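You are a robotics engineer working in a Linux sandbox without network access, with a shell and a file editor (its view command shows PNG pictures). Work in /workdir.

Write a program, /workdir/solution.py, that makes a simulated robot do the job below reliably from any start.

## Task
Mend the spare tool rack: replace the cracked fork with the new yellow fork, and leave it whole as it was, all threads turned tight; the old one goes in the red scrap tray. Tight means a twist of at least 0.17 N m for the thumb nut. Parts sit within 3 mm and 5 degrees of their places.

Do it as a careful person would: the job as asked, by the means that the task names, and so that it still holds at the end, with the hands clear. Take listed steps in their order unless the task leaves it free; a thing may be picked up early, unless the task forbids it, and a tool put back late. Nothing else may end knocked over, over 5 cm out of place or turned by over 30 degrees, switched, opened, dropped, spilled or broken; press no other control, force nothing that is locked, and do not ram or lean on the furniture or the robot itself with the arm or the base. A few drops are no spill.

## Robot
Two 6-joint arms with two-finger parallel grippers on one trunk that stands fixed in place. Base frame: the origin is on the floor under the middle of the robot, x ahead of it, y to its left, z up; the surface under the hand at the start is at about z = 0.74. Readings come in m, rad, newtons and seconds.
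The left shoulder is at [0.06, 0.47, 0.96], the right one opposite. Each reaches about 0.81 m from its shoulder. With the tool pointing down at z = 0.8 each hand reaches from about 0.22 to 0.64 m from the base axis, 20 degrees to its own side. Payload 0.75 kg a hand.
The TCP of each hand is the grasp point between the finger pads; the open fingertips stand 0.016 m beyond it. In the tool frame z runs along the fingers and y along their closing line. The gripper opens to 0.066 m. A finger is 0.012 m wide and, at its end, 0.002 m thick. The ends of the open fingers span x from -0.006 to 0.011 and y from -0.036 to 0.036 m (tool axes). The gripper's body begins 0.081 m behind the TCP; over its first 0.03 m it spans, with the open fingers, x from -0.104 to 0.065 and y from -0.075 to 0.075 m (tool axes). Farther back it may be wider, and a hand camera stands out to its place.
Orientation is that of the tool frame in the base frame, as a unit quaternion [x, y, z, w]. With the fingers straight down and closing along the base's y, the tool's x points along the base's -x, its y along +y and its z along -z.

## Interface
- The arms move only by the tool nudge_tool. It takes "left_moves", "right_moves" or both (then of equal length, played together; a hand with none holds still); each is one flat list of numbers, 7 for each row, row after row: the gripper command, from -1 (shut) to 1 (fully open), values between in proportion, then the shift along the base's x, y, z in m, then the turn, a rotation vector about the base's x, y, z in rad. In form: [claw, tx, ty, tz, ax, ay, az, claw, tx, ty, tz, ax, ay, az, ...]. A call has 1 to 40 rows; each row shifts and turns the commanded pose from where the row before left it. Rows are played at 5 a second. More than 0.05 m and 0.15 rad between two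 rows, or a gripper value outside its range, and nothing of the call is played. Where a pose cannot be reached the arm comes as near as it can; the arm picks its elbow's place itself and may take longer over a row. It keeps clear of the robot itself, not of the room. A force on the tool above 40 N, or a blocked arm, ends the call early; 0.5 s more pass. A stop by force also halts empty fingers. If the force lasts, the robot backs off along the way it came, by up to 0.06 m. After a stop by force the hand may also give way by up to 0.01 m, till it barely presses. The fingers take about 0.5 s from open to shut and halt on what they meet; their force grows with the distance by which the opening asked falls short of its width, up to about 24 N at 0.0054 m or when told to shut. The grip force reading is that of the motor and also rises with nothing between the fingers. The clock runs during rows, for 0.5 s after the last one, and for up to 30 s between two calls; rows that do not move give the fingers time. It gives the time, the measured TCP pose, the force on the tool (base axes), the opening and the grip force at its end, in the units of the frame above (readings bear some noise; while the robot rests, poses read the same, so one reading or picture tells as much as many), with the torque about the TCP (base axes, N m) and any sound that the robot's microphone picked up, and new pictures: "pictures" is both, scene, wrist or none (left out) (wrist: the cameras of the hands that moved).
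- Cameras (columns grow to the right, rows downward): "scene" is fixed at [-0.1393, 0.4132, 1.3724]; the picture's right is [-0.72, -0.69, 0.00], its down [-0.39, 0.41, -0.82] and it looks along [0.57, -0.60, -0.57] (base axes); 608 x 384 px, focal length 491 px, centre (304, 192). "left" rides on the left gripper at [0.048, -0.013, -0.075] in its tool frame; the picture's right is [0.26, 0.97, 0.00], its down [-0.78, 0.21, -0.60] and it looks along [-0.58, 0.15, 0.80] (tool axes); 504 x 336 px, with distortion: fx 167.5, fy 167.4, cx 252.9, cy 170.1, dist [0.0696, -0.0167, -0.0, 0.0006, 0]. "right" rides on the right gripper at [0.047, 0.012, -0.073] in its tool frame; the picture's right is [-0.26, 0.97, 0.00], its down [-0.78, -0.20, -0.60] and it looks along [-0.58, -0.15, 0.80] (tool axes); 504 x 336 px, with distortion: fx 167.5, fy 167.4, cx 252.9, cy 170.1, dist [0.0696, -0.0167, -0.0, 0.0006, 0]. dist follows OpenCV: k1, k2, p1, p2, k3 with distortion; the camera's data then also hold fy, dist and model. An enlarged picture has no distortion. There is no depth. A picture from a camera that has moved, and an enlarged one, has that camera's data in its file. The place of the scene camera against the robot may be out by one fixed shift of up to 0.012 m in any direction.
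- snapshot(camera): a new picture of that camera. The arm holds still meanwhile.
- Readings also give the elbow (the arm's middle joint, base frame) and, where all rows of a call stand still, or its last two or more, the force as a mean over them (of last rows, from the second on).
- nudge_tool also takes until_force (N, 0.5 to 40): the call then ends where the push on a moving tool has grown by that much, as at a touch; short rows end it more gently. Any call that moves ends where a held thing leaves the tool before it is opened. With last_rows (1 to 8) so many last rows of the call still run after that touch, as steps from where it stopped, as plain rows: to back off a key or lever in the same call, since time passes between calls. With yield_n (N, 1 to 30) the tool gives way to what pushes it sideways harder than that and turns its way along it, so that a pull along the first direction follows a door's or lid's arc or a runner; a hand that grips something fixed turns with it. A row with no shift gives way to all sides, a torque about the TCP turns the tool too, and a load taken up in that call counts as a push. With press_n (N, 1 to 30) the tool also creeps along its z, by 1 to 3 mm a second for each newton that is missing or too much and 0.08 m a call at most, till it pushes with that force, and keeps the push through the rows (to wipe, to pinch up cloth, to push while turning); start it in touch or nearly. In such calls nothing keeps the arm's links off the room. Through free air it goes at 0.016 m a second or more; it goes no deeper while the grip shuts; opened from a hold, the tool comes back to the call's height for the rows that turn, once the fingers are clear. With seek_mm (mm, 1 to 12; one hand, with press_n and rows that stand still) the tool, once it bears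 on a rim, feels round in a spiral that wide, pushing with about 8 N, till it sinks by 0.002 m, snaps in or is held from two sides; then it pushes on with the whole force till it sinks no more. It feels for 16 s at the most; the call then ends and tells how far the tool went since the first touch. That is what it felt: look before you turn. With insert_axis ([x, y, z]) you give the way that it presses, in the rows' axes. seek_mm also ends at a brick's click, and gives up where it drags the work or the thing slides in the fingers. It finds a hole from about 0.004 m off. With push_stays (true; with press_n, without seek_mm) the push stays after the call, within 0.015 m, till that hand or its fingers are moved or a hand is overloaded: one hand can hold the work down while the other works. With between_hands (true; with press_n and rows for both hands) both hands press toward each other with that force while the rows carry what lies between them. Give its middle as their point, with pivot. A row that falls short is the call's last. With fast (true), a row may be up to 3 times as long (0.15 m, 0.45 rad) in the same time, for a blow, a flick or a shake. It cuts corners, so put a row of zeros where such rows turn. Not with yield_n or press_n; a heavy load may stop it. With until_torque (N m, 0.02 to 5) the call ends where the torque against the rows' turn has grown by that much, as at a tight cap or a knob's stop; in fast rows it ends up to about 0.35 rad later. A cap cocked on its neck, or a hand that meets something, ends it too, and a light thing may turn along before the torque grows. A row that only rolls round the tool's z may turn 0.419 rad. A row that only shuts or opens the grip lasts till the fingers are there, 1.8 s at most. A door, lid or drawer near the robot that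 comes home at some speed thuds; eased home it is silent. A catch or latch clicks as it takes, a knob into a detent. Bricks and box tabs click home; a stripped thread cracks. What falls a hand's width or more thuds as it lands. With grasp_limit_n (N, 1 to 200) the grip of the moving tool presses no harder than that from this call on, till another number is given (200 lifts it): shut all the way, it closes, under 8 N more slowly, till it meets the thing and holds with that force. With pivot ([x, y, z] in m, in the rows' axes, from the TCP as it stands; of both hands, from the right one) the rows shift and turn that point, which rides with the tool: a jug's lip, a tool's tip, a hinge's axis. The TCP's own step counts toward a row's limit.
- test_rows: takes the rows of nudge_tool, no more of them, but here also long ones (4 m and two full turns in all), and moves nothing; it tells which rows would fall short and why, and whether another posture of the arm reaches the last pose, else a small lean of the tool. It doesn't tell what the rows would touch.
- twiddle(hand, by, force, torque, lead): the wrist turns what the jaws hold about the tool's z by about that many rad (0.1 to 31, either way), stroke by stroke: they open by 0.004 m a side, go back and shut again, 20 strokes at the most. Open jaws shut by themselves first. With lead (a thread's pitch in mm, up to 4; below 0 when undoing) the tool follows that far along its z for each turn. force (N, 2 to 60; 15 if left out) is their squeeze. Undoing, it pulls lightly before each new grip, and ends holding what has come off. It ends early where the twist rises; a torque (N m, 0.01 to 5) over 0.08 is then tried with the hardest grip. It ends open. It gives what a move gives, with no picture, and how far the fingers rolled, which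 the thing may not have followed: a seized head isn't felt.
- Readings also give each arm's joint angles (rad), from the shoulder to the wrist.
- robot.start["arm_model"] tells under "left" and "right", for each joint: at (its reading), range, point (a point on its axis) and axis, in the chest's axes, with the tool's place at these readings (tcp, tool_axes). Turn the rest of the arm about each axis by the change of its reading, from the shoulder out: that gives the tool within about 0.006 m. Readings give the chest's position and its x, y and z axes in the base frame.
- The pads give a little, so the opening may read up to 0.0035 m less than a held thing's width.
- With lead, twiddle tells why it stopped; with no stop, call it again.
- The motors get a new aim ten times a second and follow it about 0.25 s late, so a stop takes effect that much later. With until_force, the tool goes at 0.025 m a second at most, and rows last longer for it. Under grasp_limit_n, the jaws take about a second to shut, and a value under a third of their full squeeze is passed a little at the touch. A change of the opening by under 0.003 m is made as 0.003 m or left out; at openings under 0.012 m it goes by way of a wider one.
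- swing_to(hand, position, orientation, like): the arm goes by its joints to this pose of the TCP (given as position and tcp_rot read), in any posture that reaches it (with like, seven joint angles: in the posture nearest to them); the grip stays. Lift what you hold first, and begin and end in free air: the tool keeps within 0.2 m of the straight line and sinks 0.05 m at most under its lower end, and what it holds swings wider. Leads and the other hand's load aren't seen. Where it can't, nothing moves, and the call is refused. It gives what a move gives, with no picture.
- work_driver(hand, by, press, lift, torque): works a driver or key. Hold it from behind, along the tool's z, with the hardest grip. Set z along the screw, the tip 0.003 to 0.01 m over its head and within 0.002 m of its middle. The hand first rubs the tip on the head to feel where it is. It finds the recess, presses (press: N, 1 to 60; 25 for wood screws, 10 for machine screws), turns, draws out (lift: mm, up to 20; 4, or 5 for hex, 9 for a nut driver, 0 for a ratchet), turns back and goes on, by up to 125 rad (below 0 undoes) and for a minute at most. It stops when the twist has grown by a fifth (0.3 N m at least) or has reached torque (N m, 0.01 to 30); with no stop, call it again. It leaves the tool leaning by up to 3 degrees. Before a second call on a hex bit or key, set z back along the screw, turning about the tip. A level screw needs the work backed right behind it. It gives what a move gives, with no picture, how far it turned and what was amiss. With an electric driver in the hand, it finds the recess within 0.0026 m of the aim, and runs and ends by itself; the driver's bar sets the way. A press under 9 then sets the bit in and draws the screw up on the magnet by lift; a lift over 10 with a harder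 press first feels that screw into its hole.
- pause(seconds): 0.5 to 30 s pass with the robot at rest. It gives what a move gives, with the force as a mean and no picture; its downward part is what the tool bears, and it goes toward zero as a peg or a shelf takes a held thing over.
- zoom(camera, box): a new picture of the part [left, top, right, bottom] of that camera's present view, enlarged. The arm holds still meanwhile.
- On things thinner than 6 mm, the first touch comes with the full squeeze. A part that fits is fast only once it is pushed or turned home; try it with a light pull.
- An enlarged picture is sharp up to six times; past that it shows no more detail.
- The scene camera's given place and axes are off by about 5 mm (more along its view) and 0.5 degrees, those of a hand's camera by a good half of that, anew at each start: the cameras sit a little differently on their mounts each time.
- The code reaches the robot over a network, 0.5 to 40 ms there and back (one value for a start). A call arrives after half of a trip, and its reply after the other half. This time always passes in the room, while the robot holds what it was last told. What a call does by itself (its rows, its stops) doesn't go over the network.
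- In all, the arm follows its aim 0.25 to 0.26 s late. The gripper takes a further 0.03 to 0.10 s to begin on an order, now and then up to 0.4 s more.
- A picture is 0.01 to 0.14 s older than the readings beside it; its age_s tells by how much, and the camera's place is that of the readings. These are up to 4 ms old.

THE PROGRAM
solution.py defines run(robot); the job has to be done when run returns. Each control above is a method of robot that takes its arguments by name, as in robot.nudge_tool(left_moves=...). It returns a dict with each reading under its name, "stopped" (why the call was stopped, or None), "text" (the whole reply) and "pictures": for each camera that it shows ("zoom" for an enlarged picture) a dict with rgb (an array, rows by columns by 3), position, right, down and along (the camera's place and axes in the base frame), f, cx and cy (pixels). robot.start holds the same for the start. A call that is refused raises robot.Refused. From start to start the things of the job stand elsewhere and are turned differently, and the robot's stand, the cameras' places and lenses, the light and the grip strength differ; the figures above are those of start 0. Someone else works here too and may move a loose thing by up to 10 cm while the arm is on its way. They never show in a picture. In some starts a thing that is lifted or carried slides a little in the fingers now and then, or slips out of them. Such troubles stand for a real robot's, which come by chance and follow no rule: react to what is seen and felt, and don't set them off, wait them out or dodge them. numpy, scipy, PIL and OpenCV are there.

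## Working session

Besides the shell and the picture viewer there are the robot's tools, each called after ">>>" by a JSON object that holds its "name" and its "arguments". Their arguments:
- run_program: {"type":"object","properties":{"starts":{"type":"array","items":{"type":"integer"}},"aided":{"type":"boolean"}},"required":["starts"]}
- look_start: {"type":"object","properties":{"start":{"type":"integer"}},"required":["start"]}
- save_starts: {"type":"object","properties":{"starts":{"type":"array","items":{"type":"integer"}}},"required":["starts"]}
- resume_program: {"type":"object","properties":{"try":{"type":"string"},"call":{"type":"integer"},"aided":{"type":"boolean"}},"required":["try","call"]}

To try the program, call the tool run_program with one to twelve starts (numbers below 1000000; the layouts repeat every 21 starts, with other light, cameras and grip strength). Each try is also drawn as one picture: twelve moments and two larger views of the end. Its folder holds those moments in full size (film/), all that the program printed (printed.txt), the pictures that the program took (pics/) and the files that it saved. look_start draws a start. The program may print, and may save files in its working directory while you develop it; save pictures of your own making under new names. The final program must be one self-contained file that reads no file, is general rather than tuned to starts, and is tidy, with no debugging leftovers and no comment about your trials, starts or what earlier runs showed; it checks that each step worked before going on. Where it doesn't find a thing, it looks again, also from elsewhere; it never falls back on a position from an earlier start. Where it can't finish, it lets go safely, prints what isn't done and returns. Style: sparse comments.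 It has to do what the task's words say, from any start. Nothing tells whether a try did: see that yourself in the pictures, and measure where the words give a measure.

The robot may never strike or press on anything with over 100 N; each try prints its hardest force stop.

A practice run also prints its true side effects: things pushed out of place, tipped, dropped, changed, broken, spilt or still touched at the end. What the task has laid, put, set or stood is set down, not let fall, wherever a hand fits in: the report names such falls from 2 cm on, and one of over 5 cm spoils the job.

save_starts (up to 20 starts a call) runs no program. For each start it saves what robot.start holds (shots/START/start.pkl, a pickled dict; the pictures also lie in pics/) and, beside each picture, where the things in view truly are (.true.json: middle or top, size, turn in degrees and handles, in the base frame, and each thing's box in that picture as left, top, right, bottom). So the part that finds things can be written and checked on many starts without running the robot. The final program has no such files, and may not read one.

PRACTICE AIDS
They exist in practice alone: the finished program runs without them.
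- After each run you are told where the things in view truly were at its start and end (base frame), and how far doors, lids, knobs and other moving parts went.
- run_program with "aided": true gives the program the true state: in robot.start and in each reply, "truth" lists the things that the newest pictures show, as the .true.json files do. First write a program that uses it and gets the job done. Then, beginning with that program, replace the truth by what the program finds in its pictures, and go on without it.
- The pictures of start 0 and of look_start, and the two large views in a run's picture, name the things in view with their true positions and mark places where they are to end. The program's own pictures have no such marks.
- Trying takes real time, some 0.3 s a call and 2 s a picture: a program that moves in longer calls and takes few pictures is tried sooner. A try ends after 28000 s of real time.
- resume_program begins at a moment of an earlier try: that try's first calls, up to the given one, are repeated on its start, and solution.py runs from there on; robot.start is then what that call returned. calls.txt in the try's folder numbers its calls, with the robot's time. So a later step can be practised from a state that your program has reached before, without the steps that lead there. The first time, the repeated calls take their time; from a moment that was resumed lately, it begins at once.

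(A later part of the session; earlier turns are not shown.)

View /workdir/pics/a.png

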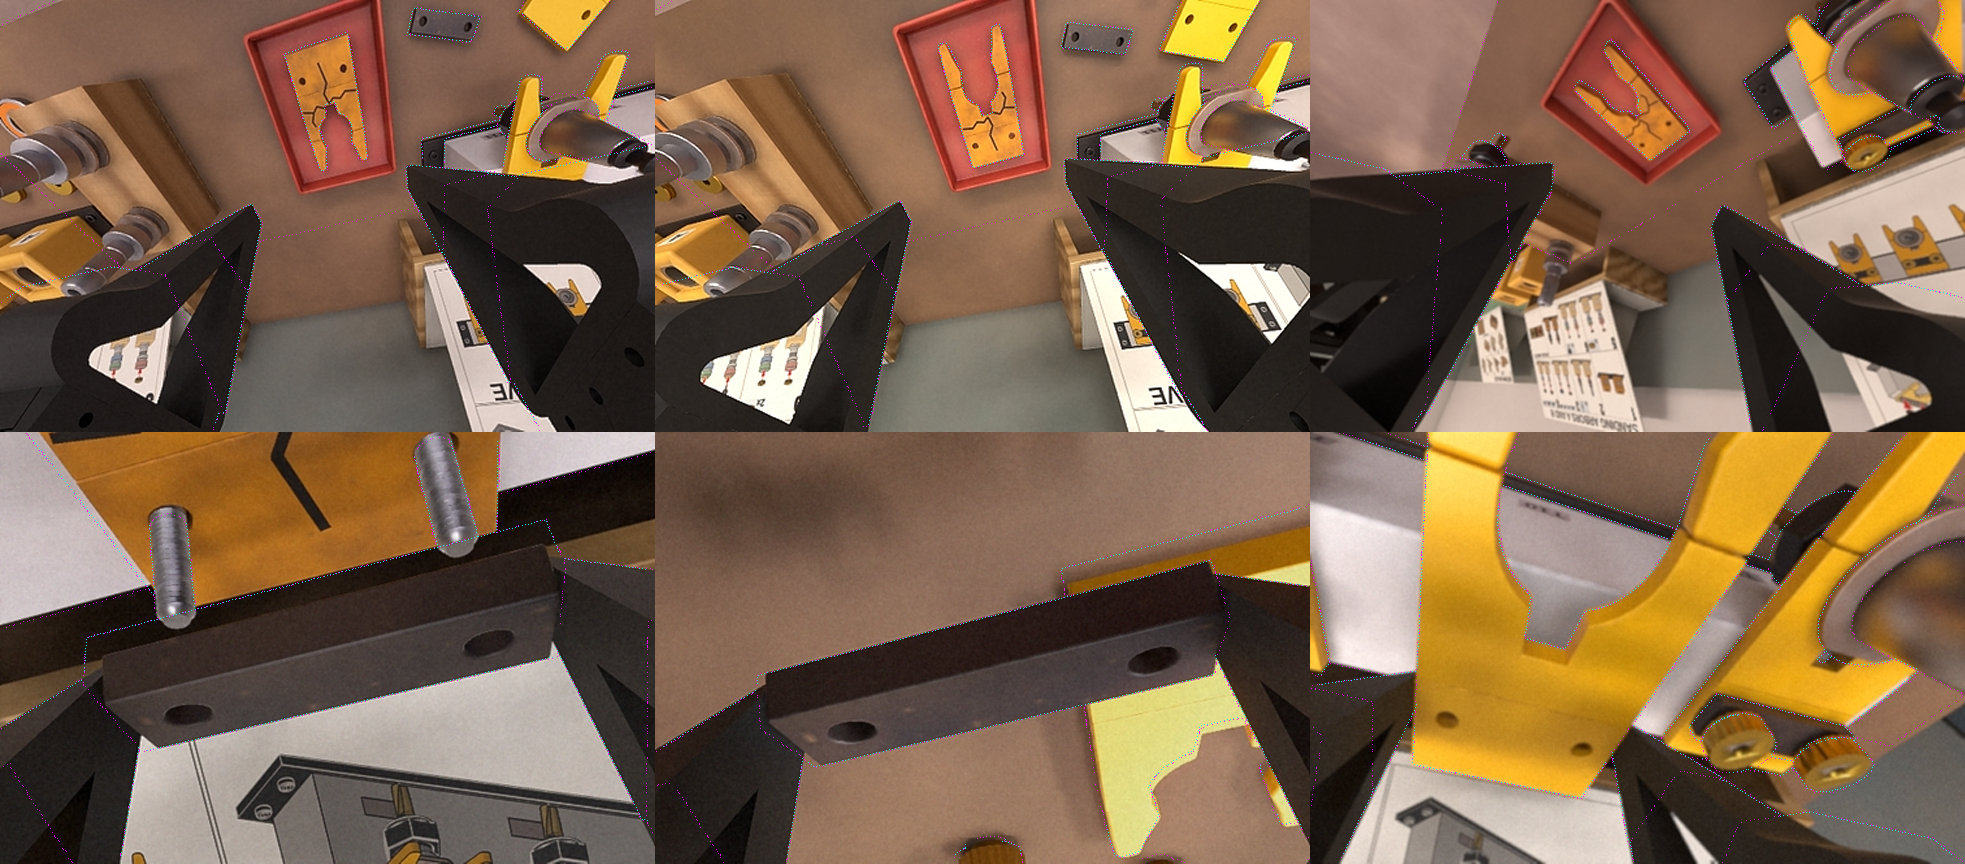

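```bash
cd /workdir && ls && wc -l src/*.py && cat src/job.py
```

```text
build.py
mk.sh
mont.py
ov.py
pic.py
pics
rect.py
res.py
runs
shots
solution.py
src
start0
sub.py
truths.txt
  139 src/arm.py
   26 src/dbg.py
   30 src/dev.py
  132 src/eye.py
   56 src/find.py
   47 src/head.py
  789 src/job.py
   30 src/kin.py
    2 src/main_dev.py
   25 src/mock.py
   60 src/model.py
   10 src/ovl.py
  107 src/plan.py
   58 src/sim.py
  278 src/vis.py
  236 src/world.py
 2025 total
from world import *

STUD_TOP, THREAD_TOP, LEAD, TIGHT = .028, .0232, .001, .25
# The fingers settle on the nut's ribs, so it turns by whole notches (degrees).
NOTCH, SIDE_TILT, NUT_OPENING, HOLDER_WEIGHT = 45, 5, .034, 4.5
LOOSE, IN_HAND = spread_of(.005, .005, .003, .015, .015, .06), spread_of(.003, .001, .003, .05, .1, .03)
ON_STUD, IN_FORK = spread_of(.0003, .0003, .003, .002, .002, .002), spread_of(.008, .001, .001, .01, .01, .001)
HANGING = spread_of(.005, .005, .004, .04, .04, .001)
PROBES = [(0, 0), (0, 0), (1.5, 0), (-1.5, 0), (0, 1.5), (0, -1.5), (3, 0), (-3, 0), (2, 2), (-2, -2), (2, -2), (-2, 2)]


def azimuth_of(T):
    return np.arctan2(-T[0, 1], T[1, 1])


class Job(World):
    def assign_hands(self):
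        left, right = [self.lever(hand, shift()) for hand in self.hands]
        self.worker = self.hands[0] if left < right - .04 else self.hands[1]
        self.helper = self.other(self.worker)
        for nut in self.nuts:
            nut.stroke = self.plan_strokes(nut)

    def lever(self, hand, T):
        return np.linalg.norm((apply(twist(hand.x[:6]) @ hand.base, hand.shoulder) - T[:3, 3])[:2])

    def free_hands(self):
        return [hand for hand in (self.worker, self.helper) if not self.held(hand)]

    def ease(self, T, grasp, room):
        return room.rate(grasp.hand, [raised(T @ grasp.T, .03), T @ grasp.T], grasp.opening)

    def station_room(self, *skip):
        return self.room(self.worker, self.old, self.new, self.strip, self.holder, *skip, alone=True)

    def rack_options(self, part):
        """The grasps in which the working hand serves the part's place on the rack, the least tilted first."""
        if part in self.nuts:
            return [part.grasp(self.worker, part.stroke[0], a) for a in part.turns]
        room = self.station_room(*self.nuts)
        scores = {t: min(self.ease(part.home, part.grasp(self.worker, t), room), .7) for t in range(12, 44, 2)}
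        if not max(scores.values()):
            raise Trouble(f'the place of the {part.name} is out of reach')
        tilts = [t for t in scores if scores[t] >= max(scores.values())]
        return [part.grasp(self.worker, t, a) for t in tilts[:10:3] for a in part.turns]

    def rooms(self, part, later=False):
        gone = [p for p in self.parts if p.mounted and later and part is self.new]
        return {hand: self.room(hand, part, *gone, alone=True) for hand in self.hands}

    def best_grasp(self, T, options, rooms):
        best = 0., None
        for grasp in options:
            best = max(best, (self.ease(T, grasp, rooms[grasp.hand]), grasp), key=first)
            if best[0] >= 1:
                break
        return best

    def any_grasps(self, part, hands):
        """Ways to take a part off the table, the surest first; a fork may also be taken by one of its arms."""
        tilts = 12, 0, 24, -15, 36, -30, 46
        if part not in (self.old, self.new):
            return [part.grasp(hand, tilt, a) for tilt in tilts for a in part.turns for hand in hands]
        leans = [tool((0, 0, 0), a, tilt) for tilt in tilts for a in (0, 180)]
        arms = [[(shift(-.054 + .014 * min(L[0, 2], 0), y, .005) @ turn(x=s * side) @ L, .013) for L in leans
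                 for y in (-.0255, .0255) for s in (-1, 1)[:1 + (side > 0)]] for side in (0, .25, .45)]
        across = [(shift(x, 0, .0045) @ L, part.width) for L in leans for x in (-.01, -.035, .015)]
        return [Grasp(hand, *way) for way in arms[0] + across + arms[1] + arms[2] for hand in hands]

    def free_place(self, part, grasp, options=()):
        """A clear place on the table for a part in this grasp, where one of the options can take it again."""
        things = Room([item for item in self.items(lambda p: p is not part and not p.hold) if item[0] is not TABLE_TOP])
        room, rooms, outline = self.room(grasp.hand, part), self.rooms(part, True), points_of(part.items())
        outline = outline[outline[:, 2] == 0]
        centre, wish = (outline.min(0) + outline.max(0)) / 2, np.array([-.18, -.08 * self.worker.sign])
        places = [np.array([x, y + self.middle]) for x in np.arange(-.205, 0, .02) for y in np.arange(-.24, .32, .02)]
        best = 0., None
        for k, place in enumerate(sorted(places, key=lambda p: np.linalg.norm(p - wish))):
            for a in sorted(range(-180, 180, 20), key=lambda a: abs(a - 30 * self.worker.sign)):
                T = shift(*place, TABLE_Z) @ turn(z=np.radians(a)) @ shift(*-centre)
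                P = apply(T, outline)
                score = min((things.distance(P).min() - .005) / .02, 1)
                if P[:, 0].min() < -.235 or P[:, 1].max() > .33 + self.middle or score <= best[0]:
                    continue
                score = min(score, self.ease(T, grasp, room))
                if score > best[0] and options:
                    score = min(score, self.best_grasp(T, options, rooms)[0])
                best = max(best, (score, T), key=first)
                if best[0] >= max(1 - k / 200, .5):
                    return best[1]
        if options and best[0] < .45:
            return self.free_place(part, grasp)
        if not best[0]:
            raise Trouble(f'there is no free place for the {part.name}')
        return best[1]

    def sight_rack(self, hand):
        if not (self.look(hand) or self.look(hand, .4)):
            raise Trouble(f'the {hand.name} camera has lost the rack')

    def sight(self, hand, part):
        """Bring the hand's and the part's poses into agreement with a picture."""
        if part.mounted:
            return self.sight_rack(hand)
        T, share = self.measure(hand, part, LOOSE)
        if share < .6:
            if not self.spot(hand, part, hand.look(FULL)):
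                raise Lost(part)
            return
        part.T = T

    def inspect(self, part, firm=True):
        """Measure anew how a part lies in the fingers."""
        T, share = self.measure(part.hand, part, IN_HAND, .008, firm)
        if share > .5:
            part.hold = part.hold._replace(T=inv(T) @ part.hand.tip)
        return share > .5

    def approach(self, hand, T, width):
        """Travel to T, or as far back along the fingers as there is room for."""
        room = self.room(hand)
        for ahead in (0, .015, .03, .045):
            if room.rate(hand, [T @ shift(z=ahead)], width) > .3:
                break
        else:
            ahead = 0
        self.travel(hand, T @ shift(z=ahead), width)

    def take(self, part, grasp):
        hand, hover = grasp.hand, part.height + .005 - grasp.T[2, 3] + abs(grasp.T[2, 1]) * grasp.opening / 2
        self.make_way(hand)
        for attempt in range(6):
            before = part.T
            for back in (.06, .025, 0)[min(attempt, 1):]:
                G = raised(part.T @ grasp.T, hover) @ shift(z=-back)
                if back:
                    self.approach(hand, G, grasp.opening)
                else:
                    hand.settle(G, .001)
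                self.sight(hand, part)
                if gap(before, part.T)[0] > .02 or gap(before, part.T)[1] > .2:
                    return False
            G = part.T @ grasp.T
            hand.sink(raised(G, hover - .001))
            hand.move(G, .003)
            self.note('down', hand, G, part)
            if hand.tip[2, 3] - G[2, 3] < .0035:
                hand.settle(G, .0012, tries=2)
                if abs(hand.grip(0) - grasp.width + .0005) < .003:
                    self.attach(part, grasp)
                    return True
                hand.grip(grasp.opening)
            hand.move(raised(hand.tip, .02), .005)
        raise Trouble(f'the fingers do not get hold of the {part.name}')

    def attach(self, part, grasp):
        miss = inv(grasp.T) @ inv(part.T) @ grasp.hand.tip
        miss[1, 3] = 0
        part.hold = grasp._replace(T=grasp.T @ miss)

    def lift(self, part):
        hand, start = part.hand, part.hand.tip
        goal = raised(start, STUD_TOP + .008 - part.T[2, 3] if part.mounted else .012)
        for push in (0, 3, 6):
            hand.move(goal, .003 if part.mounted else .006, force=(0, 0, push))
            self.check_hold(hand)
            self.note('lift', hand, goal, part)
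            if hand.tip[2, 3] > goal[2, 3] - .005:
                self.inspect(part, part.mounted)
                part.mounted = False
                self.note('held', hand, goal, part)
                return
        raise Trouble(f'the {part.name} is stuck')

    def aim(self, part, T):
        """The hand's pose that brings a held part to T, pitched as little as its reach demands."""
        for pitch in (0, -2, 2, -4, 4, -7, 7, -10, 10, -15, 15, -22, 22):
            G = T @ part.hold.T @ turn(y=np.radians(pitch))
            if all(part.hand.joints(raised(G, h)) is not None for h in (-.004, .03)):
                return G
        raise Trouble(f'the place for the {part.name} is out of reach')

    def lower(self, hand, G, depth):
        """Let the hand down from G by up to depth; True if it comes to rest on something."""
        for drop in np.arange(.004, depth + .008, .004):
            before = hand.tip[2, 3]
            hand.move(raised(G, -drop), .004)
            self.check_hold(hand)
            if hand.tip[2, 3] > max(G[2, 3] - drop + .004, before - .0015):
                return True
        return False

    def release(self, part):
        grasp = part.hold
        grasp.hand.relax()
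        part.T, part.hold = part.pose, None
        grasp.hand.grip(grasp.opening)

    def set_down(self, part, T):
        """Put a held part down at T; False if something is in the way."""
        hand, clear = part.hand, .03 if T[2, 3] < TABLE_Z + .001 else .045
        self.make_way(hand)
        self.travel(hand, raised(self.aim(part, T), clear))
        self.inspect(part, False)
        G = self.aim(part, T)
        hand.settle(raised(G, clear - .018), .002)
        touched = self.lower(hand, raised(G, clear - .018), clear)
        self.note(f'set {touched}', hand, G, part)
        if hand.tip[2, 3] > G[2, 3] + .007:
            hand.move(raised(G, clear), .006)
            return False
        self.release(part)
        part.T = level(part.T, min(T[2, 3], TABLE_Z + .002))
        hand.move(raised(G, clear), .006)
        self.sight(hand, part)
        self.note('lies', hand, G, part)
        return True

    def persist(self, step, *arguments):
        """Repeat a step until it says that it is done, finding again what gets lost on the way."""
        setbacks = 0
        for _ in range(10):
            try:
                if step(*arguments):
                    return
            except Lost as lost:
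                print(lost)
                self.recover(lost.part)
            except Trouble as trouble:
                setbacks += 1
                if setbacks > 2:
                    raise
                print(trouble)
                self.regroup()
        raise Trouble(f'{step.__name__} fails time and again')

    def recover(self, part):
        if part is self.holder:
            raise Trouble('the tool holder is lost')
        part.mounted = False
        if not self.free_hands():
            self.park(self.in_hand(self.worker))
        self.search(self.free_hands(), part)

    def regroup(self):
        """Take the working hand off the work and find the rack anew."""
        hand, part = self.worker, self.in_hand(self.worker)
        if part is self.holder:
            return
        if part and part.mounted:
            self.release(part)
        hand.move(hand.tip @ shift(z=-.04), .008)
        self.survey(hand, 2)

    def stage(self, part, options):
        """True once the loose part lies where one of the options can take it; else moves it there."""
        if not part.hold:
            score = self.best_grasp(part.T, options, self.rooms(part, True))[0]
            if score > .4:
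                return True
            other, grasp = self.best_grasp(part.T, self.any_grasps(part, self.free_hands()), self.rooms(part))
            if other <= score:
                if score:
                    return True
                raise Trouble(f'the {part.name} lies out of reach')
            if not self.take(part, grasp):
                return False
            self.lift(part)
        self.park(part, options)
        return False

    def fetch(self, part, options):
        if not part.hold:
            if not (self.stage(part, options) and self.take(part, self.best_grasp(part.T, options, self.rooms(part))[1])):
                return False
            self.lift(part)
        return True

    def park(self, part, options=()):
        if part.hold and not self.set_down(part, self.free_place(part, part.hold, options)):
            self.take_stock(part.hand)
        return not part.hold

    def take_stock(self, hand):
        """Find again all that lies on the table."""
        for part in self.parts:
            if not (part.mounted or part.hold):
                self.search(self.free_hands() or [hand], part)

    def dismount(self, part):
        if part.mounted and self.take(part, self.rack_options(part)[0]):
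            self.lift(part)
        return not part.mounted

    def put_on(self, part, seat, yaw=0.):
        """Lower a held part over the studs until it rests at the height of its seat."""
        hand, over, misses = part.hand, shift(*part.home[:2, 3], STUD_TOP + .004) @ turn(z=yaw), 0
        self.make_way(hand)
        if gap(hand.tip, self.aim(part, over))[0] > .02:
            self.travel(hand, raised(self.aim(part, over), .02))
            self.look(hand)
        hand.settle(raised(self.aim(part, over), .005), .002)
        for _ in range(20):
            self.sight_rack(hand)
            self.inspect(part)
            G = shift(*np.multiply(PROBES[misses % len(PROBES)], MM)) @ self.aim(part, over)
            hand.sink(G)
            self.note('over', hand, G, part)
            self.lower(hand, G, over[2, 3] - seat + .004)
            self.note('probe', hand, G, part)
            if part.pose[2, 3] < min(seat + .0035, (seat + STUD_TOP) / 2):
                return
            misses += np.linalg.norm((hand.tip - G)[:2, 3]) < .001
            hand.move(raised(G, .005), .003)
        raise Trouble(f'the {part.name} does not go onto the studs')

    def mount(self, part):
        if not self.fetch(part, self.rack_options(part)):
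            return False
        hand = part.hand
        self.put_on(part, part.home[2, 3], np.pi * (abs(azimuth_of(part.hold.T)) > np.pi / 2))
        self.release(part)
        part.T, part.mounted = part.home, True
< truncated lines 358-506 >
...turn False
        plan, phase, firm = nut.stroke, 0, 0
        self.reach_nut(nut, plan)
        while nut.T[2, 3] - (plan[2] + plan[3]) / 180 * LEAD > nut.home[2, 3] + .0004:
            self.wind_back(nut, plan, phase, 1)
            if not self.turn_nut(nut, plan, 1, -1):
                self.leave_nut()
                return False
            phase = -1
        # The twist reads true only while the hand swings about the stud without rolling.
        short = plan[0], plan[1], min(plan[2], 24), 0
        phase *= plan[2] / short[2]
        for _ in range(20):
            level_grip = self.wind_back(nut, short, phase, 1)
            peak, phase = self.twist_nut(nut, short)
            self.note('true', self.worker, self.worker.tip, nut)
            firm = firm + level_grip if peak > TIGHT else 0
            if firm == 3 or self.worker.width < nut.width - .004:
                break
        self.leave_nut()
        return firm == 3

    def pull_holder(self):
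        hand, holder = self.worker, self.holder
        if not holder.mounted:
            return True
        room = self.room(hand, holder, alone=True)
        options = [holder.grasp(hand, tilt, hand.sign * a) for tilt in (59, 52, 66, 45) for a in (25, 20, 30, 10, 0, 40)]
        score, self.low_grasp = max(((room.rate(hand, [holder.T @ g.T, shift(-.09) @ holder.T @ g.T], .045), g)
                                     for g in options), key=first)
        if not score:
            raise Trouble('the tool holder is out of reach')
        if not holder.hold:
            G = holder.T @ self.low_grasp.T
            self.make_way(hand)
            self.travel(hand, G @ shift(z=-.07), .05)
            self.sight_rack(hand)
            hand.settle(G @ shift(z=-.025), .002)
            self.sight_rack(hand)
            hand.settle(G)
            if not self.grip_holder(self.low_grasp):
                return False
            self.attach(holder, self.low_grasp)
        G, hand.load = holder.home @ holder.hold.T, HOLDER_WEIGHT
        for force in (0, 3, 6, 10):
            hand.move(shift(-.03) @ G, .004, force=force * hand.base[:3, :3].T @ (-1, 0, 0))
            self.note(f'pull {force}', hand, G, holder)
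            self.check_hold(hand)
            if hand.tip[0, 3] < G[0, 3] - .022:
                holder.mounted = False
                hand.move(shift(-.085) @ G, .006)
                self.note('out', hand, G, holder)
                return True
        raise Trouble('the tool holder does not come out')

    def grip_holder(self, grasp):
        hand = grasp.hand
        if abs(hand.grip(0) - grasp.width) < .0035:
            return True
        hand.grip(grasp.opening)
        hand.move(hand.tip @ shift(z=-.06), .01)
        return False

    def glide(self, hand, T):
        """The straight joint path that carries the holder upright to T, or None."""
        path = [hand.joints(G) for G in hand.line(T @ self.holder.hold.T, .008)]
        if any(q is None for q in path) or abs(np.diff([hand.q] + path, axis=0)).max() > .2:
            return None
        room, load = self.room(hand), points_of(self.held(hand))
        if all(room.clearance(hand, q, hand.width, load) > .008 for q in path[len(path) // 4:]):
            return path

    def offer_holder(self):
        """Bring the holder to where the other hand can bear it."""
        hand, helper = self.worker, self.helper
        places = [shift(x, -helper.sign * y, .01) @ turn(z=np.radians(hand.sign * a))
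                  for y in np.arange(0, .25, .03) for x in (-.17, -.2) for a in (0, 20, -20, 40, 60)]
        for T in sorted(places, key=lambda T: round(max(self.lever(helper, T), .54), 2)):
            path = self.glide(hand, T)
            if path and self.knob_grasp(T, path[-1])[0] > .7:
                done = hand.follow(path)
                self.check_hold(hand)
                self.inspect(self.holder)
                return done
        raise Trouble('there is no room to hand the tool holder over')

    def knob_grasp(self, T, worker_at=None):
        hand = self.helper
        room = self.room(hand, self.holder, other_at=worker_at)
        inward = apply(hand.base, hand.shoulder) - T[:3, 3]
        azimuth = np.degrees(np.arctan2(-inward[1], -inward[0]))
        options = [inv(T) @ tool(apply(T, (0, 0, KNOB_Z)), azimuth + a * hand.sign, tilt) @ shift(z=.009)
                   for tilt in (30, 38, 22) for a in (0, 20, -20, 40, -40)]
        return max(((room.rate(hand, [T @ G, T @ G @ shift(z=-.06)], .04), Grasp(hand, G, .0105)) for G in options), key=first)

    def hand_over(self, hand):
        holder, giver = self.holder, self.other(hand)
        if holder.hand is hand:
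            return True
        score, grasp = (1, self.low_grasp) if hand is self.worker else self.knob_grasp(holder.pose)
        if not score:
            raise Trouble('the other hand does not reach the tool holder')
        self.travel(hand, holder.pose @ grasp.T @ shift(z=-.06), grasp.opening + .008)
        self.look(hand)
        for back in (.025, 0):
            self.check_hold(giver)
            T, share = self.measure(hand, holder, HANGING)
            T = T if share > .4 else holder.pose
            hand.settle(T @ grasp.T @ shift(z=-back), .0012)
        self.note('true at', hand, T @ grasp.T, holder)
        if not self.grip_holder(grasp):
            return False
        self.note('true gripped', hand, T @ grasp.T, holder)
        giver.load, hand.load = 0., HOLDER_WEIGHT
        hand.relax()
        self.release(holder)
        holder.T = T
        self.attach(holder, grasp)
        self.meeting = hand.tip
        giver.grip(giver.width + .008)
        giver.move(giver.tip @ shift(z=-.07), .008)
        self.check_hold(hand)
        self.note('true handed', hand, T @ grasp.T, holder)
        return True

    def hold_aside(self):
        hand = self.helper
        room, load = self.room(hand, alone=True), points_of(self.held(hand))
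        places = [shift(x, self.middle - hand.sign * y, .02) for y in np.arange(.4, .1, -.02) for x in (-.17, -.2, -.14)]
        for place in sorted(places, key=lambda T: round(max(self.lever(hand, T), .55), 2)):
            T = shift(*(place - self.holder.pose)[:3, 3]) @ hand.tip
            if place[1, 3] < .29 + self.middle and room.rate(hand, [T], hand.width) >= 1 \
                    and room.distance(apply(T, load)).min() > .02:
                self.travel(hand, T)
                self.note('parked', hand, T, self.holder)
                return True
        raise Trouble('there is no room to hold the tool holder aside')

    def bring_holder(self):
        if self.holder.hand is self.helper:
            self.make_way(self.helper)
            self.travel(self.helper, self.meeting)
        return self.hand_over(self.worker)

    def hang_holder(self):
        """Slide the holder between the fork's prongs until they bear it."""
        hand, holder = self.worker, self.holder
        at = lambda x, z=0.: shift(x, 0, .0015 + z) @ holder.hold.T
        self.make_way(hand)
        self.inspect(holder, False)
        hand.move(at(-.15, .005), .008)
        self.note('true', hand, at(-.15, .005), holder)
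        for z in np.array([0, 0, 0, 1, -1, 0, 1, -1, 2, -2, 3, -3]) * MM:
            hand.settle(at(-.125, z), .002)
            self.check_hold(hand)
            self.sight_rack(hand)
            self.inspect(holder)
            hand.settle(at(-.11, z), .0006)
            self.note('true before', hand, at(-.11, z), holder)
            for x in (-.1, -.091, -.083):
                hand.move(at(x, z), .004)
                self.check_hold(hand)
                self.note(f'true {x}', hand, at(x, z), holder)
            self.inspect(holder)
            if holder.pose[0, 3] > -.09 and abs(holder.pose[2, 3]) < .004 and holder.pose[2, 2] > .99:
                hand.load = 0.
                self.release(holder)
                holder.T = shift(holder.T[0, 3])
                hand.grip(.05)
                hand.move(hand.tip @ shift(z=-.06), .008)
                self.note('true back', hand, hand.tip, holder)
                return True
            hand.move(at(-.125, z), .004)
        raise Trouble('the tool holder does not go between the prongs')

    def push_holder(self):
        """Push the holder past the fork's noses by its flange, slantwise down so that its front edge does not dig in."""
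        hand, holder = self.worker, self.holder
        at = lambda x: tool((x - FLAT, 0, .0105), 0, 58)
        x, force = holder.T[0, 3] - .006, 0
        self.travel(hand, at(x) @ shift(z=-.035), .012)
        self.sight_rack(hand)
        hand.settle(at(x), .001)
        while force < (4 if x > SEAT_X - .008 else 14) and x < SEAT_X + .002:
            hand.move(at(x + .0025), .003, force=force * hand.base[:3, :3].T @ (1, 0, -.5))
            self.note(f'push {force}', hand, at(x), holder)
            last, x = x, hand.tip[0, 3] + FLAT
            force += 1.5 * (x < last + .001)
        hand.relax()
        holder.T = shift(min(x, SEAT_X))
        hand.move(hand.tip @ shift(z=-.03), .005)

    def holder_yaw(self, hand):
        """How far the holder is turned, by the straight edge that the flat gives to the top of its flange."""
        view = self.close_up(hand, [(HOLDER[1], self.holder.T)], .004)
        r, y = np.meshgrid(np.arange(FLAT - .003, FLAT + .003, .0002), np.linspace(-.009, .009, 37))
        strip, back, edge = np.stack([-r, y, np.full_like(r, .012)], -1), inv(hand.tip @ hand.mount) @ self.holder.T, {}
        for a in np.arange(-50, 50.1, .5):
            uv = view.project(apply(back @ turn(z=np.radians(a)), strip))
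            profile = map_coordinates(view.bright, uv.T[::-1], order=1, mode='nearest').mean(1)
            edge[a] = (profile[:-2] - profile[2:]).max()
        return max(edge, key=edge.get)

    def seat_holder(self):
        """True once the holder is seen in its seat and turned as it was; else pushes it home or turns it."""
        hand, holder = self.worker, self.holder
        room = self.room(hand, holder, alone=True)
        at = lambda tilt, azimuth, back=0.: tool(apply(holder.T, (0, 0, .04)), azimuth, tilt) @ shift(z=.004 - back)
        tilt, azimuth = max(product((25, 32, 40), np.array([15, 30, 0]) * hand.sign), key=lambda way: room.rate(
            hand, [at(way[0], way[1] + a, back) for a in (-15, 15) for back in (0, .05)], .04))
        self.make_way(hand)
        self.travel(hand, at(tilt, azimuth, .05), .04)
        self.sight_rack(hand)
        for x in (holder.T[0, 3], SEAT_X, -.066, -.075, -.084):
            holder.T = shift(x)
            T, share = self.measure(hand, holder, IN_FORK)
            if share > .5:
                break
        else:
            raise Trouble('the tool holder is not seen in the fork')
        holder.T = shift(*T[:2, 3])
        if holder.T[0, 3] < SEAT_X - .002:
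            self.push_holder()
            return False
        yaw = self.holder_yaw(hand)
        self.note(f'true yaw {yaw}', hand, hand.tip, holder)
        holder.mounted = abs(yaw) < 2.2
        if not holder.mounted:
            half = np.clip(yaw / 2, -15, 15)
            hand.move(at(tilt, azimuth + half, .02), .008)
            hand.settle(at(tilt, azimuth + half))
            hand.grip(0)
            hand.move(at(tilt, azimuth - half), .001)
            hand.relax()
            hand.grip(.04)
            hand.move(at(tilt, azimuth - half, .05), .008)
        return holder.mounted

    def tray_place(self, grasp, room=None, leans=(0, 12, -12)):
        """Where the cracked fork goes in the tray; if that is far off, it is let down on its near edge first."""
        room = room or self.room(grasp.hand, self.old, alone=not self.held(self.other(grasp.hand)))
        middle = shift(-points_of(self.old.items())[:, 0].mean())
        places = [self.tray.T @ shift(z=.002 + .032 * abs(lean)) @ turn(x=lean) @ turn(z=np.radians(a + b)) @ middle
                  for lean in np.radians(leans) for b in (0, 10, -10) for a in (0, 180)]
        return max(((min(self.ease(T, grasp, room), .55), T) for T in places), key=first)

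    def tray_options(self, hands):
        rooms = {hand: self.room(hand, self.old, alone=True) for hand in hands}
        grasps = self.any_grasps(self.old, hands)[:70 * len(hands)]
        return [grasp for grasp in grasps if self.tray_place(grasp, rooms[grasp.hand], [0])[0] > .5]

    def scrapped(self):
        corners = apply(inv(self.tray.T) @ self.old.pose, OLD_FORK.verts)
        return not self.old.hold and (abs(corners[:, :2]) < (.079, .061)).all()

    def discard(self):
        old, tray = self.old, self.tray
        if self.scrapped():
            return True
        if not old.hold and not self.fetch(old, self.tray_options(self.free_hands())):
            return False
        hand = old.hand
        score, T = self.tray_place(old.hold)
        if not score:
            self.park(old, self.tray_options(self.hands))
            return False
        self.make_way(hand)
        self.travel(hand, raised(self.aim(old, T), .05))
        self.sight(hand, tray)
        if not self.set_down(old, self.tray_place(old.hold)[1]):
            raise Lost(tray)
        self.search([hand], tray)
        return self.scrapped()

    def put_away(self):
        """Take the cracked fork to the tray, or else to the table until a hand that reaches the tray is free."""
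        if self.old.hold and self.tray_place(self.old.hold)[0] > .5:
            return self.discard()
        return self.park(self.old, self.tray_options(self.hands))

    def prepare(self):
        for hand in self.hands:
            hand.swing(hand.solve(stand_by(hand)))
        for hand in self.hands:
            self.find_rack(hand)
            self.survey(hand, 5)
            self.withdraw(hand)
        self.assign_hands()
        for part in (self.tray, self.new):
            self.search(self.free_hands(), part)

    def mend(self):
        self.prepare()
        self.persist(self.stage, self.new, self.rack_options(self.new))
        self.persist(self.pull_holder)
        self.persist(self.offer_holder)
        self.persist(self.hand_over, self.helper)
        self.persist(self.hold_aside)
        for nut in self.nuts:
            self.persist(self.unscrew, nut)
            self.persist(self.park, nut, self.rack_options(nut))
        self.persist(self.dismount, self.strip)
        self.persist(self.park, self.strip, self.rack_options(self.strip))
        self.persist(self.dismount, self.old)
        self.persist(self.put_away)
        self.persist(self.mount, self.new)
        self.persist(self.mount, self.strip)
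        for nut in self.nuts:
            self.persist(self.tighten, nut)
        self.persist(self.bring_holder)
        self.persist(self.hang_holder)
        self.persist(self.seat_holder)
        self.persist(self.discard)
        for hand in self.hands:
            self.withdraw(hand)

    def note(self, *arguments):
        pass
```

```bash
cd /workdir && cat src/world.py
```

```text
from collections import namedtuple
from find import *
from plan import *

TABLE_AREA = (-.27, .11, -.5, .37)


class Grasp(namedtuple('Grasp', 'hand T width')):
    """A hand, the pose of its fingertips on a part, and the part's width there."""

    @property
    def opening(self):
        return min(self.width + .012, OPEN)


class Part:
    def __init__(self, name, meshes, home=None, width=0., grip=(0, 0, 0), depth=0., turns=(0,)):
        self.name, self.meshes, self.home, self.width = name, meshes, home, width
        self.grip, self.depth, self.turns = shift(*grip), depth, turns
        self.height = max(m.verts[:, 2].max() for m in meshes)
        self.T, self.mounted, self.hold = home, home is not None, None

    @property
    def hand(self):
        return self.hold and self.hold.hand

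    @property
    def pose(self):
        return self.hand.tip @ inv(self.hold.T) if self.hold else self.T

    def items(self, T=np.eye(4)):
        return [(m, T) for m in self.meshes]

    def grasp(self, hand, tilt, azimuth=0):
        return Grasp(hand, self.grip @ tool((0, 0, 0), azimuth, tilt) @ shift(z=self.depth), self.width)


class World(Rig):
    """What is known of the rack and the loose parts, in the frame of the cracked fork's station."""

    def __init__(self, robot):
        super().__init__(robot)
        self.middle, self.orange = 0., {}
        self.old = Part('cracked fork', [OLD_FORK], shift(), .064, (-.005, 0, .0045))
        self.new = Part('new fork', [FORK], shift(), .064, (-.005, 0, .0045))
        self.strip = Part('clamp strip', [STRIP], shift(0, 0, FORK_H), .062, (0, 0, .0045), 0, (0, 180))
        self.nuts = [Part('thumb nut', [NUT], shift(0, y, FORK_H + STRIP_H), .022, (0, 0, .009), .002, range(0, 360, 15))
                     for y in (STUD_Y, -STUD_Y)]
        self.holder = Part('tool holder', HOLDER, shift(SEAT_X), .03, (0, 0, .021), .004)
        self.tray = Part('scrap tray', TRAY)
        self.new.T, self.new.mounted = None, False
        self.parts = [self.old, self.new, self.strip, *self.nuts, self.holder, self.tray]

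    def items(self, wanted):
        """The rack's fixed meshes and those of the wanted parts, with their poses."""
        out = [(m, shift(0, self.middle)) for m in (RAIL, BASE, TABLE_TOP)] + [(STUD, shift(0, y)) for y in (STUD_Y, -STUD_Y)]
        for y in self.middle + np.array([-PITCH, 0, PITCH]):
            out += station(y) if abs(y) > .01 else []
        return out + [item for p in self.parts if p.pose is not None and wanted(p) for item in p.items(p.pose)]

    def held(self, hand):
        return [item for p in self.parts if p.hand is hand for item in p.items(inv(p.hold.T))]

    def in_hand(self, hand):
        return next((p for p in self.parts if p.hand is hand), None)

    def other(self, hand):
        return self.hands[hand is self.hands[0]]

    def room(self, hand, *skip, alone=False, other_at=None):
        parts = self.items(lambda p: p.hand is not hand and p not in skip) + [(PLATFORM, hand.base)]
        parts += [(m, shift(0, self.middle) @ L) for m, L in KEEP_OUT]
        if not alone:
            other = self.other(hand)
            q = other.q if other_at is None else other_at
            parts += [(m, other.tip_at(q)) for m in BODY_BOXES + [JAWS]] + [(FOREARM_BOX, other.base @ other.frames(q)[2])]
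        return Room(parts)

    def look(self, hand, least=.5):
        return hand.locate(self.items(lambda p: p.mounted), self.held(hand), least=least) > least

    def around(self, hand, part):
        """Everything but the part, as the hand's camera would see it."""
        hands = [hand] + [part.hand] * (part.hand is self.other(hand))
        return self.items(lambda p: p is not part) + [(m, h.tip @ L) for h in hands for m, L in fingers(h.width)]

    def close_up(self, hand, items, margin):
        P = apply(inv(hand.tip @ hand.mount), points_of(items))
        uv = P[:, :2] / np.maximum(P[:, 2:], .02)
        pad = margin / max(P[:, 2].min(), .04)
        low, high = np.clip([uv.min(0) - pad, uv.max(0) + pad], (-1.3, -1.), (1.3, .8)) * 168 + (252, 169)
        half = np.clip(max((high - low) / (3, 2)), 50, 150) * np.array([1.5, 1])
        centre = np.clip((low + high) / 2, half, (504, 336) - half)
        return hand.look([int(v) for v in np.r_[centre - half, centre + half]])

    def measure(self, hand, part, spread, margin=.012, firm=False):
        """The part's pose by a close picture, and how well that fits; a farther pose has to fit clearly better."""
        views = [(self.close_up(hand, part.items(part.pose), margin), hand.tip @ hand.mount)]
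        others = self.around(hand, part)
        pivot, best = part.hold.T if part.hold else part.grip, (None, -1)
        for scale, reaches in [(1e-6, (4,))] * firm + [(.05, (8, 4, 3)), (1, (30, 16, 8, 4, 3))]:
            found = fit(views, part.items(), part.pose, spread * scale, others, reaches, pivot)[:2]
            best = found if found[1] > best[1] + .08 else best
        return best

    def travel(self, hand, T, width=None):
        for _ in range(3):
            load = points_of(self.held(hand))
            path = self.room(hand).route(hand, T, max(hand.width, width or 0), load)
            done = hand.follow(joint_path([hand.q] + path, .016) if len(load) else path)
            self.check_hold(hand)
            if done:
                if gap(hand.tip, T)[0] > .008:
                    hand.swing(path[-1] - hand.lag(path[-1], 0))
                if width is not None:
                    hand.grip(width)
                return
        raise Trouble(f'the {hand.name} arm is blocked')

    def check_hold(self, hand):
        for part in self.parts:
            if part.hand is hand and hand.width < .4 * part.hold.width:
                part.T, part.hold, hand.load = part.pose, None, 0.
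                raise Lost(part)

    def withdraw(self, hand):
        self.travel(hand, hand.base @ stand_by(hand))

    def make_way(self, hand):
        other = self.other(hand)
        if not self.held(other) and gap(other.read, stand_by(other))[0] > .08:
            self.withdraw(other)

    def find_rack(self, hand):
        forks = [(FORK, shift(0, k * PITCH)) for k in (-1, 0, 1)]
        side, other = -hand.sign, self.other(hand)
        if other.name in self.orange:
            poses = [inv(other.base) @ tool((x, self.middle + side * y, z), 15 * hand.sign, tilt)
                     for x, y, z, tilt in ((-.18, .05, .18, 30), (-.22, .1, .17, 40), (-.17, .12, .2, 20), (-.26, .03, .15, 50))]
        else:
            poses = [tool((x, side * y, z), 0, tilt) for x, y, z, tilt in
                     ((.29, .13, 1.06, 28), (.25, .25, 1.09, 20), (.3, 0, 1.06, 35), (.24, .13, 1.1, 15), (.3, .35, 1.08, 35))]
        calibrated = False
        for q in [hand.solve(T @ inv(TIP)) for T in poses]:
            if q[2] < LIMITS[2, 0]:
                continue
            hand.swing(q)
            calibrated = calibrated or hand.calibrate()
            if not calibrated:
                continue
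            view, best = hand.look(FULL), (.55, None)
            C, jaws = hand.read @ TIP @ hand.mount, [(m, hand.read @ TIP @ L) for m, L in fingers(hand.width)]
            for score, T in candidates(view, C, forks, RAIL_Z, (.15, .75, -.5, .5), np.radians(np.arange(-72, 73, 4)), jaws):
                if score > .12:
                    G, share, _ = fit([(view, C)], rack_parts(), T, spread_of(*[.02] * 3, *[.06] * 3), jaws, (24, 16, 10, 6, 3))
                    best = max(best, (share, G), key=first)
            if best[1] is None:
                continue
            reds = np.array([redness(view, C, best[1] @ L) for _, L in forks])
            if np.isnan(reds).any() or reds.max() < np.median(reds) + .06:
                continue
            self.middle = (1 - reds.argmax()) * PITCH
            hand.base = inv(level(best[1], RAIL_Z) @ shift(0, -self.middle))
            seen = hand.base @ best[1] @ shift(0, -self.middle)
            if hand.locate(self.items(lambda p: p.mounted), view=view, guess=seen) > .55:
                self.orange[hand.name] = (reds.max() + np.median(reds)) / 2
                return
        raise Trouble(f'the {hand.name} camera does not find the rack with its cracked fork')

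    def survey(self, hand, count):
        """Look at the rack from those postures in which the hand's pose is the least certain."""
        room = self.room(hand)
        poses = [tool((-.05, self.middle, 0), a * hand.sign, tilt) @ turn(z=roll) @ shift(z=-back)
                 for a in (-25, 15, 55) for tilt, back in ((12, .15), (35, .16), (58, .14)) for roll in (-1.2, 0, 1.2)]
        poses = [T for T in poses if room.rate(hand, [T], OPEN) >= 1 and room.clearance(hand, hand.joints(T), OPEN) > .03]
        for _ in range(min(count, len(poses))):
            doubts = [hand.doubt(hand.solve(inv(hand.base) @ T @ inv(TIP)) - hand.x[6:12]) for T in poses]
            T = poses.pop(int(np.argmax(doubts)))
            if hand.joints(T) is not None:
                self.travel(hand, T)
                self.look(hand, .6)

    def spot(self, hand, part, view):
        """Look for a loose part on the table in a picture."""
        C, others = hand.tip @ hand.mount, self.around(hand, part)
        yaws = np.radians(np.arange(0, 360 / len(part.turns), 5)) if part not in self.nuts else [0.]
        hiding = [item for item in others if item[0] is not TABLE_TOP]
        for score, T in candidates(view, C, part.items(), TABLE_Z, TABLE_AREA, yaws, hiding):
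            if score < .45:
                break
            G, share, _ = fit([(view, C)], part.items(), T, spread_of(.008, .008, .002, .01, .01, .08), others, (10, 6, 3))
            if part in (self.old, self.new) and (redness(view, C, G) > self.orange[hand.name]) != (part is self.old):
                continue
            if share > .6:
                part.T = level(G, TABLE_Z)
                return True
        return False

    def look_for(self, hands, part, place):
        """Look for a part from above a place on the table."""
        rooms = {hand: self.room(hand, alone=not self.held(self.other(hand))) for hand in hands}
        for tilt, azimuth, hand in product((0, 10, 20, 30, 40), (0, 30, 60), hands):
            T = tool((*place, TABLE_Z), azimuth * hand.sign, tilt) @ shift(z=-.22 / np.cos(np.radians(tilt)))
            if rooms[hand].rate(hand, [T], OPEN) > .7:
                self.make_way(hand)
                self.travel(hand, T, None if self.held(hand) else OPEN)
                return self.spot(hand, part, hand.look(FULL))
        return False

    def search(self, hands, part):
        """Look over the table, at the last known place first, until a loose part is found."""
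        near = np.array([-.17, self.middle]) if part.T is None else part.T[:2, 3]
        places, part.T = [np.clip(near, (-.19, -.42), (0, .3))], None
        for xs, y0 in (((-.17, -.04), -.36), ((-.22, -.1, .02), -.28)):
            grid = [(x, y + self.middle) for x in xs for y in np.arange(y0, .33, .16) if x < -.09 or abs(y) > .16]
            places += sorted(grid, key=lambda p: np.linalg.norm(p - near))
        for place in places:
            if self.look_for(hands, part, place):
                if part is self.tray:
                    self.look_for(hands, part, part.T[:2, 3])
                return
        raise Trouble(f'the {part.name} is not to be seen')


class Lost(Trouble):
    def __init__(self, part):
        super().__init__(f'the {part.name} is not where it should be')
        self.part = part


def stand_by(hand):
    return tool((.26, -.36 * hand.sign, 1.07), 0, 10)


def level(T, z):
    return shift(*T[:2, 3], z) @ turn(z=np.arctan2(T[1, 0], T[0, 0]))
```

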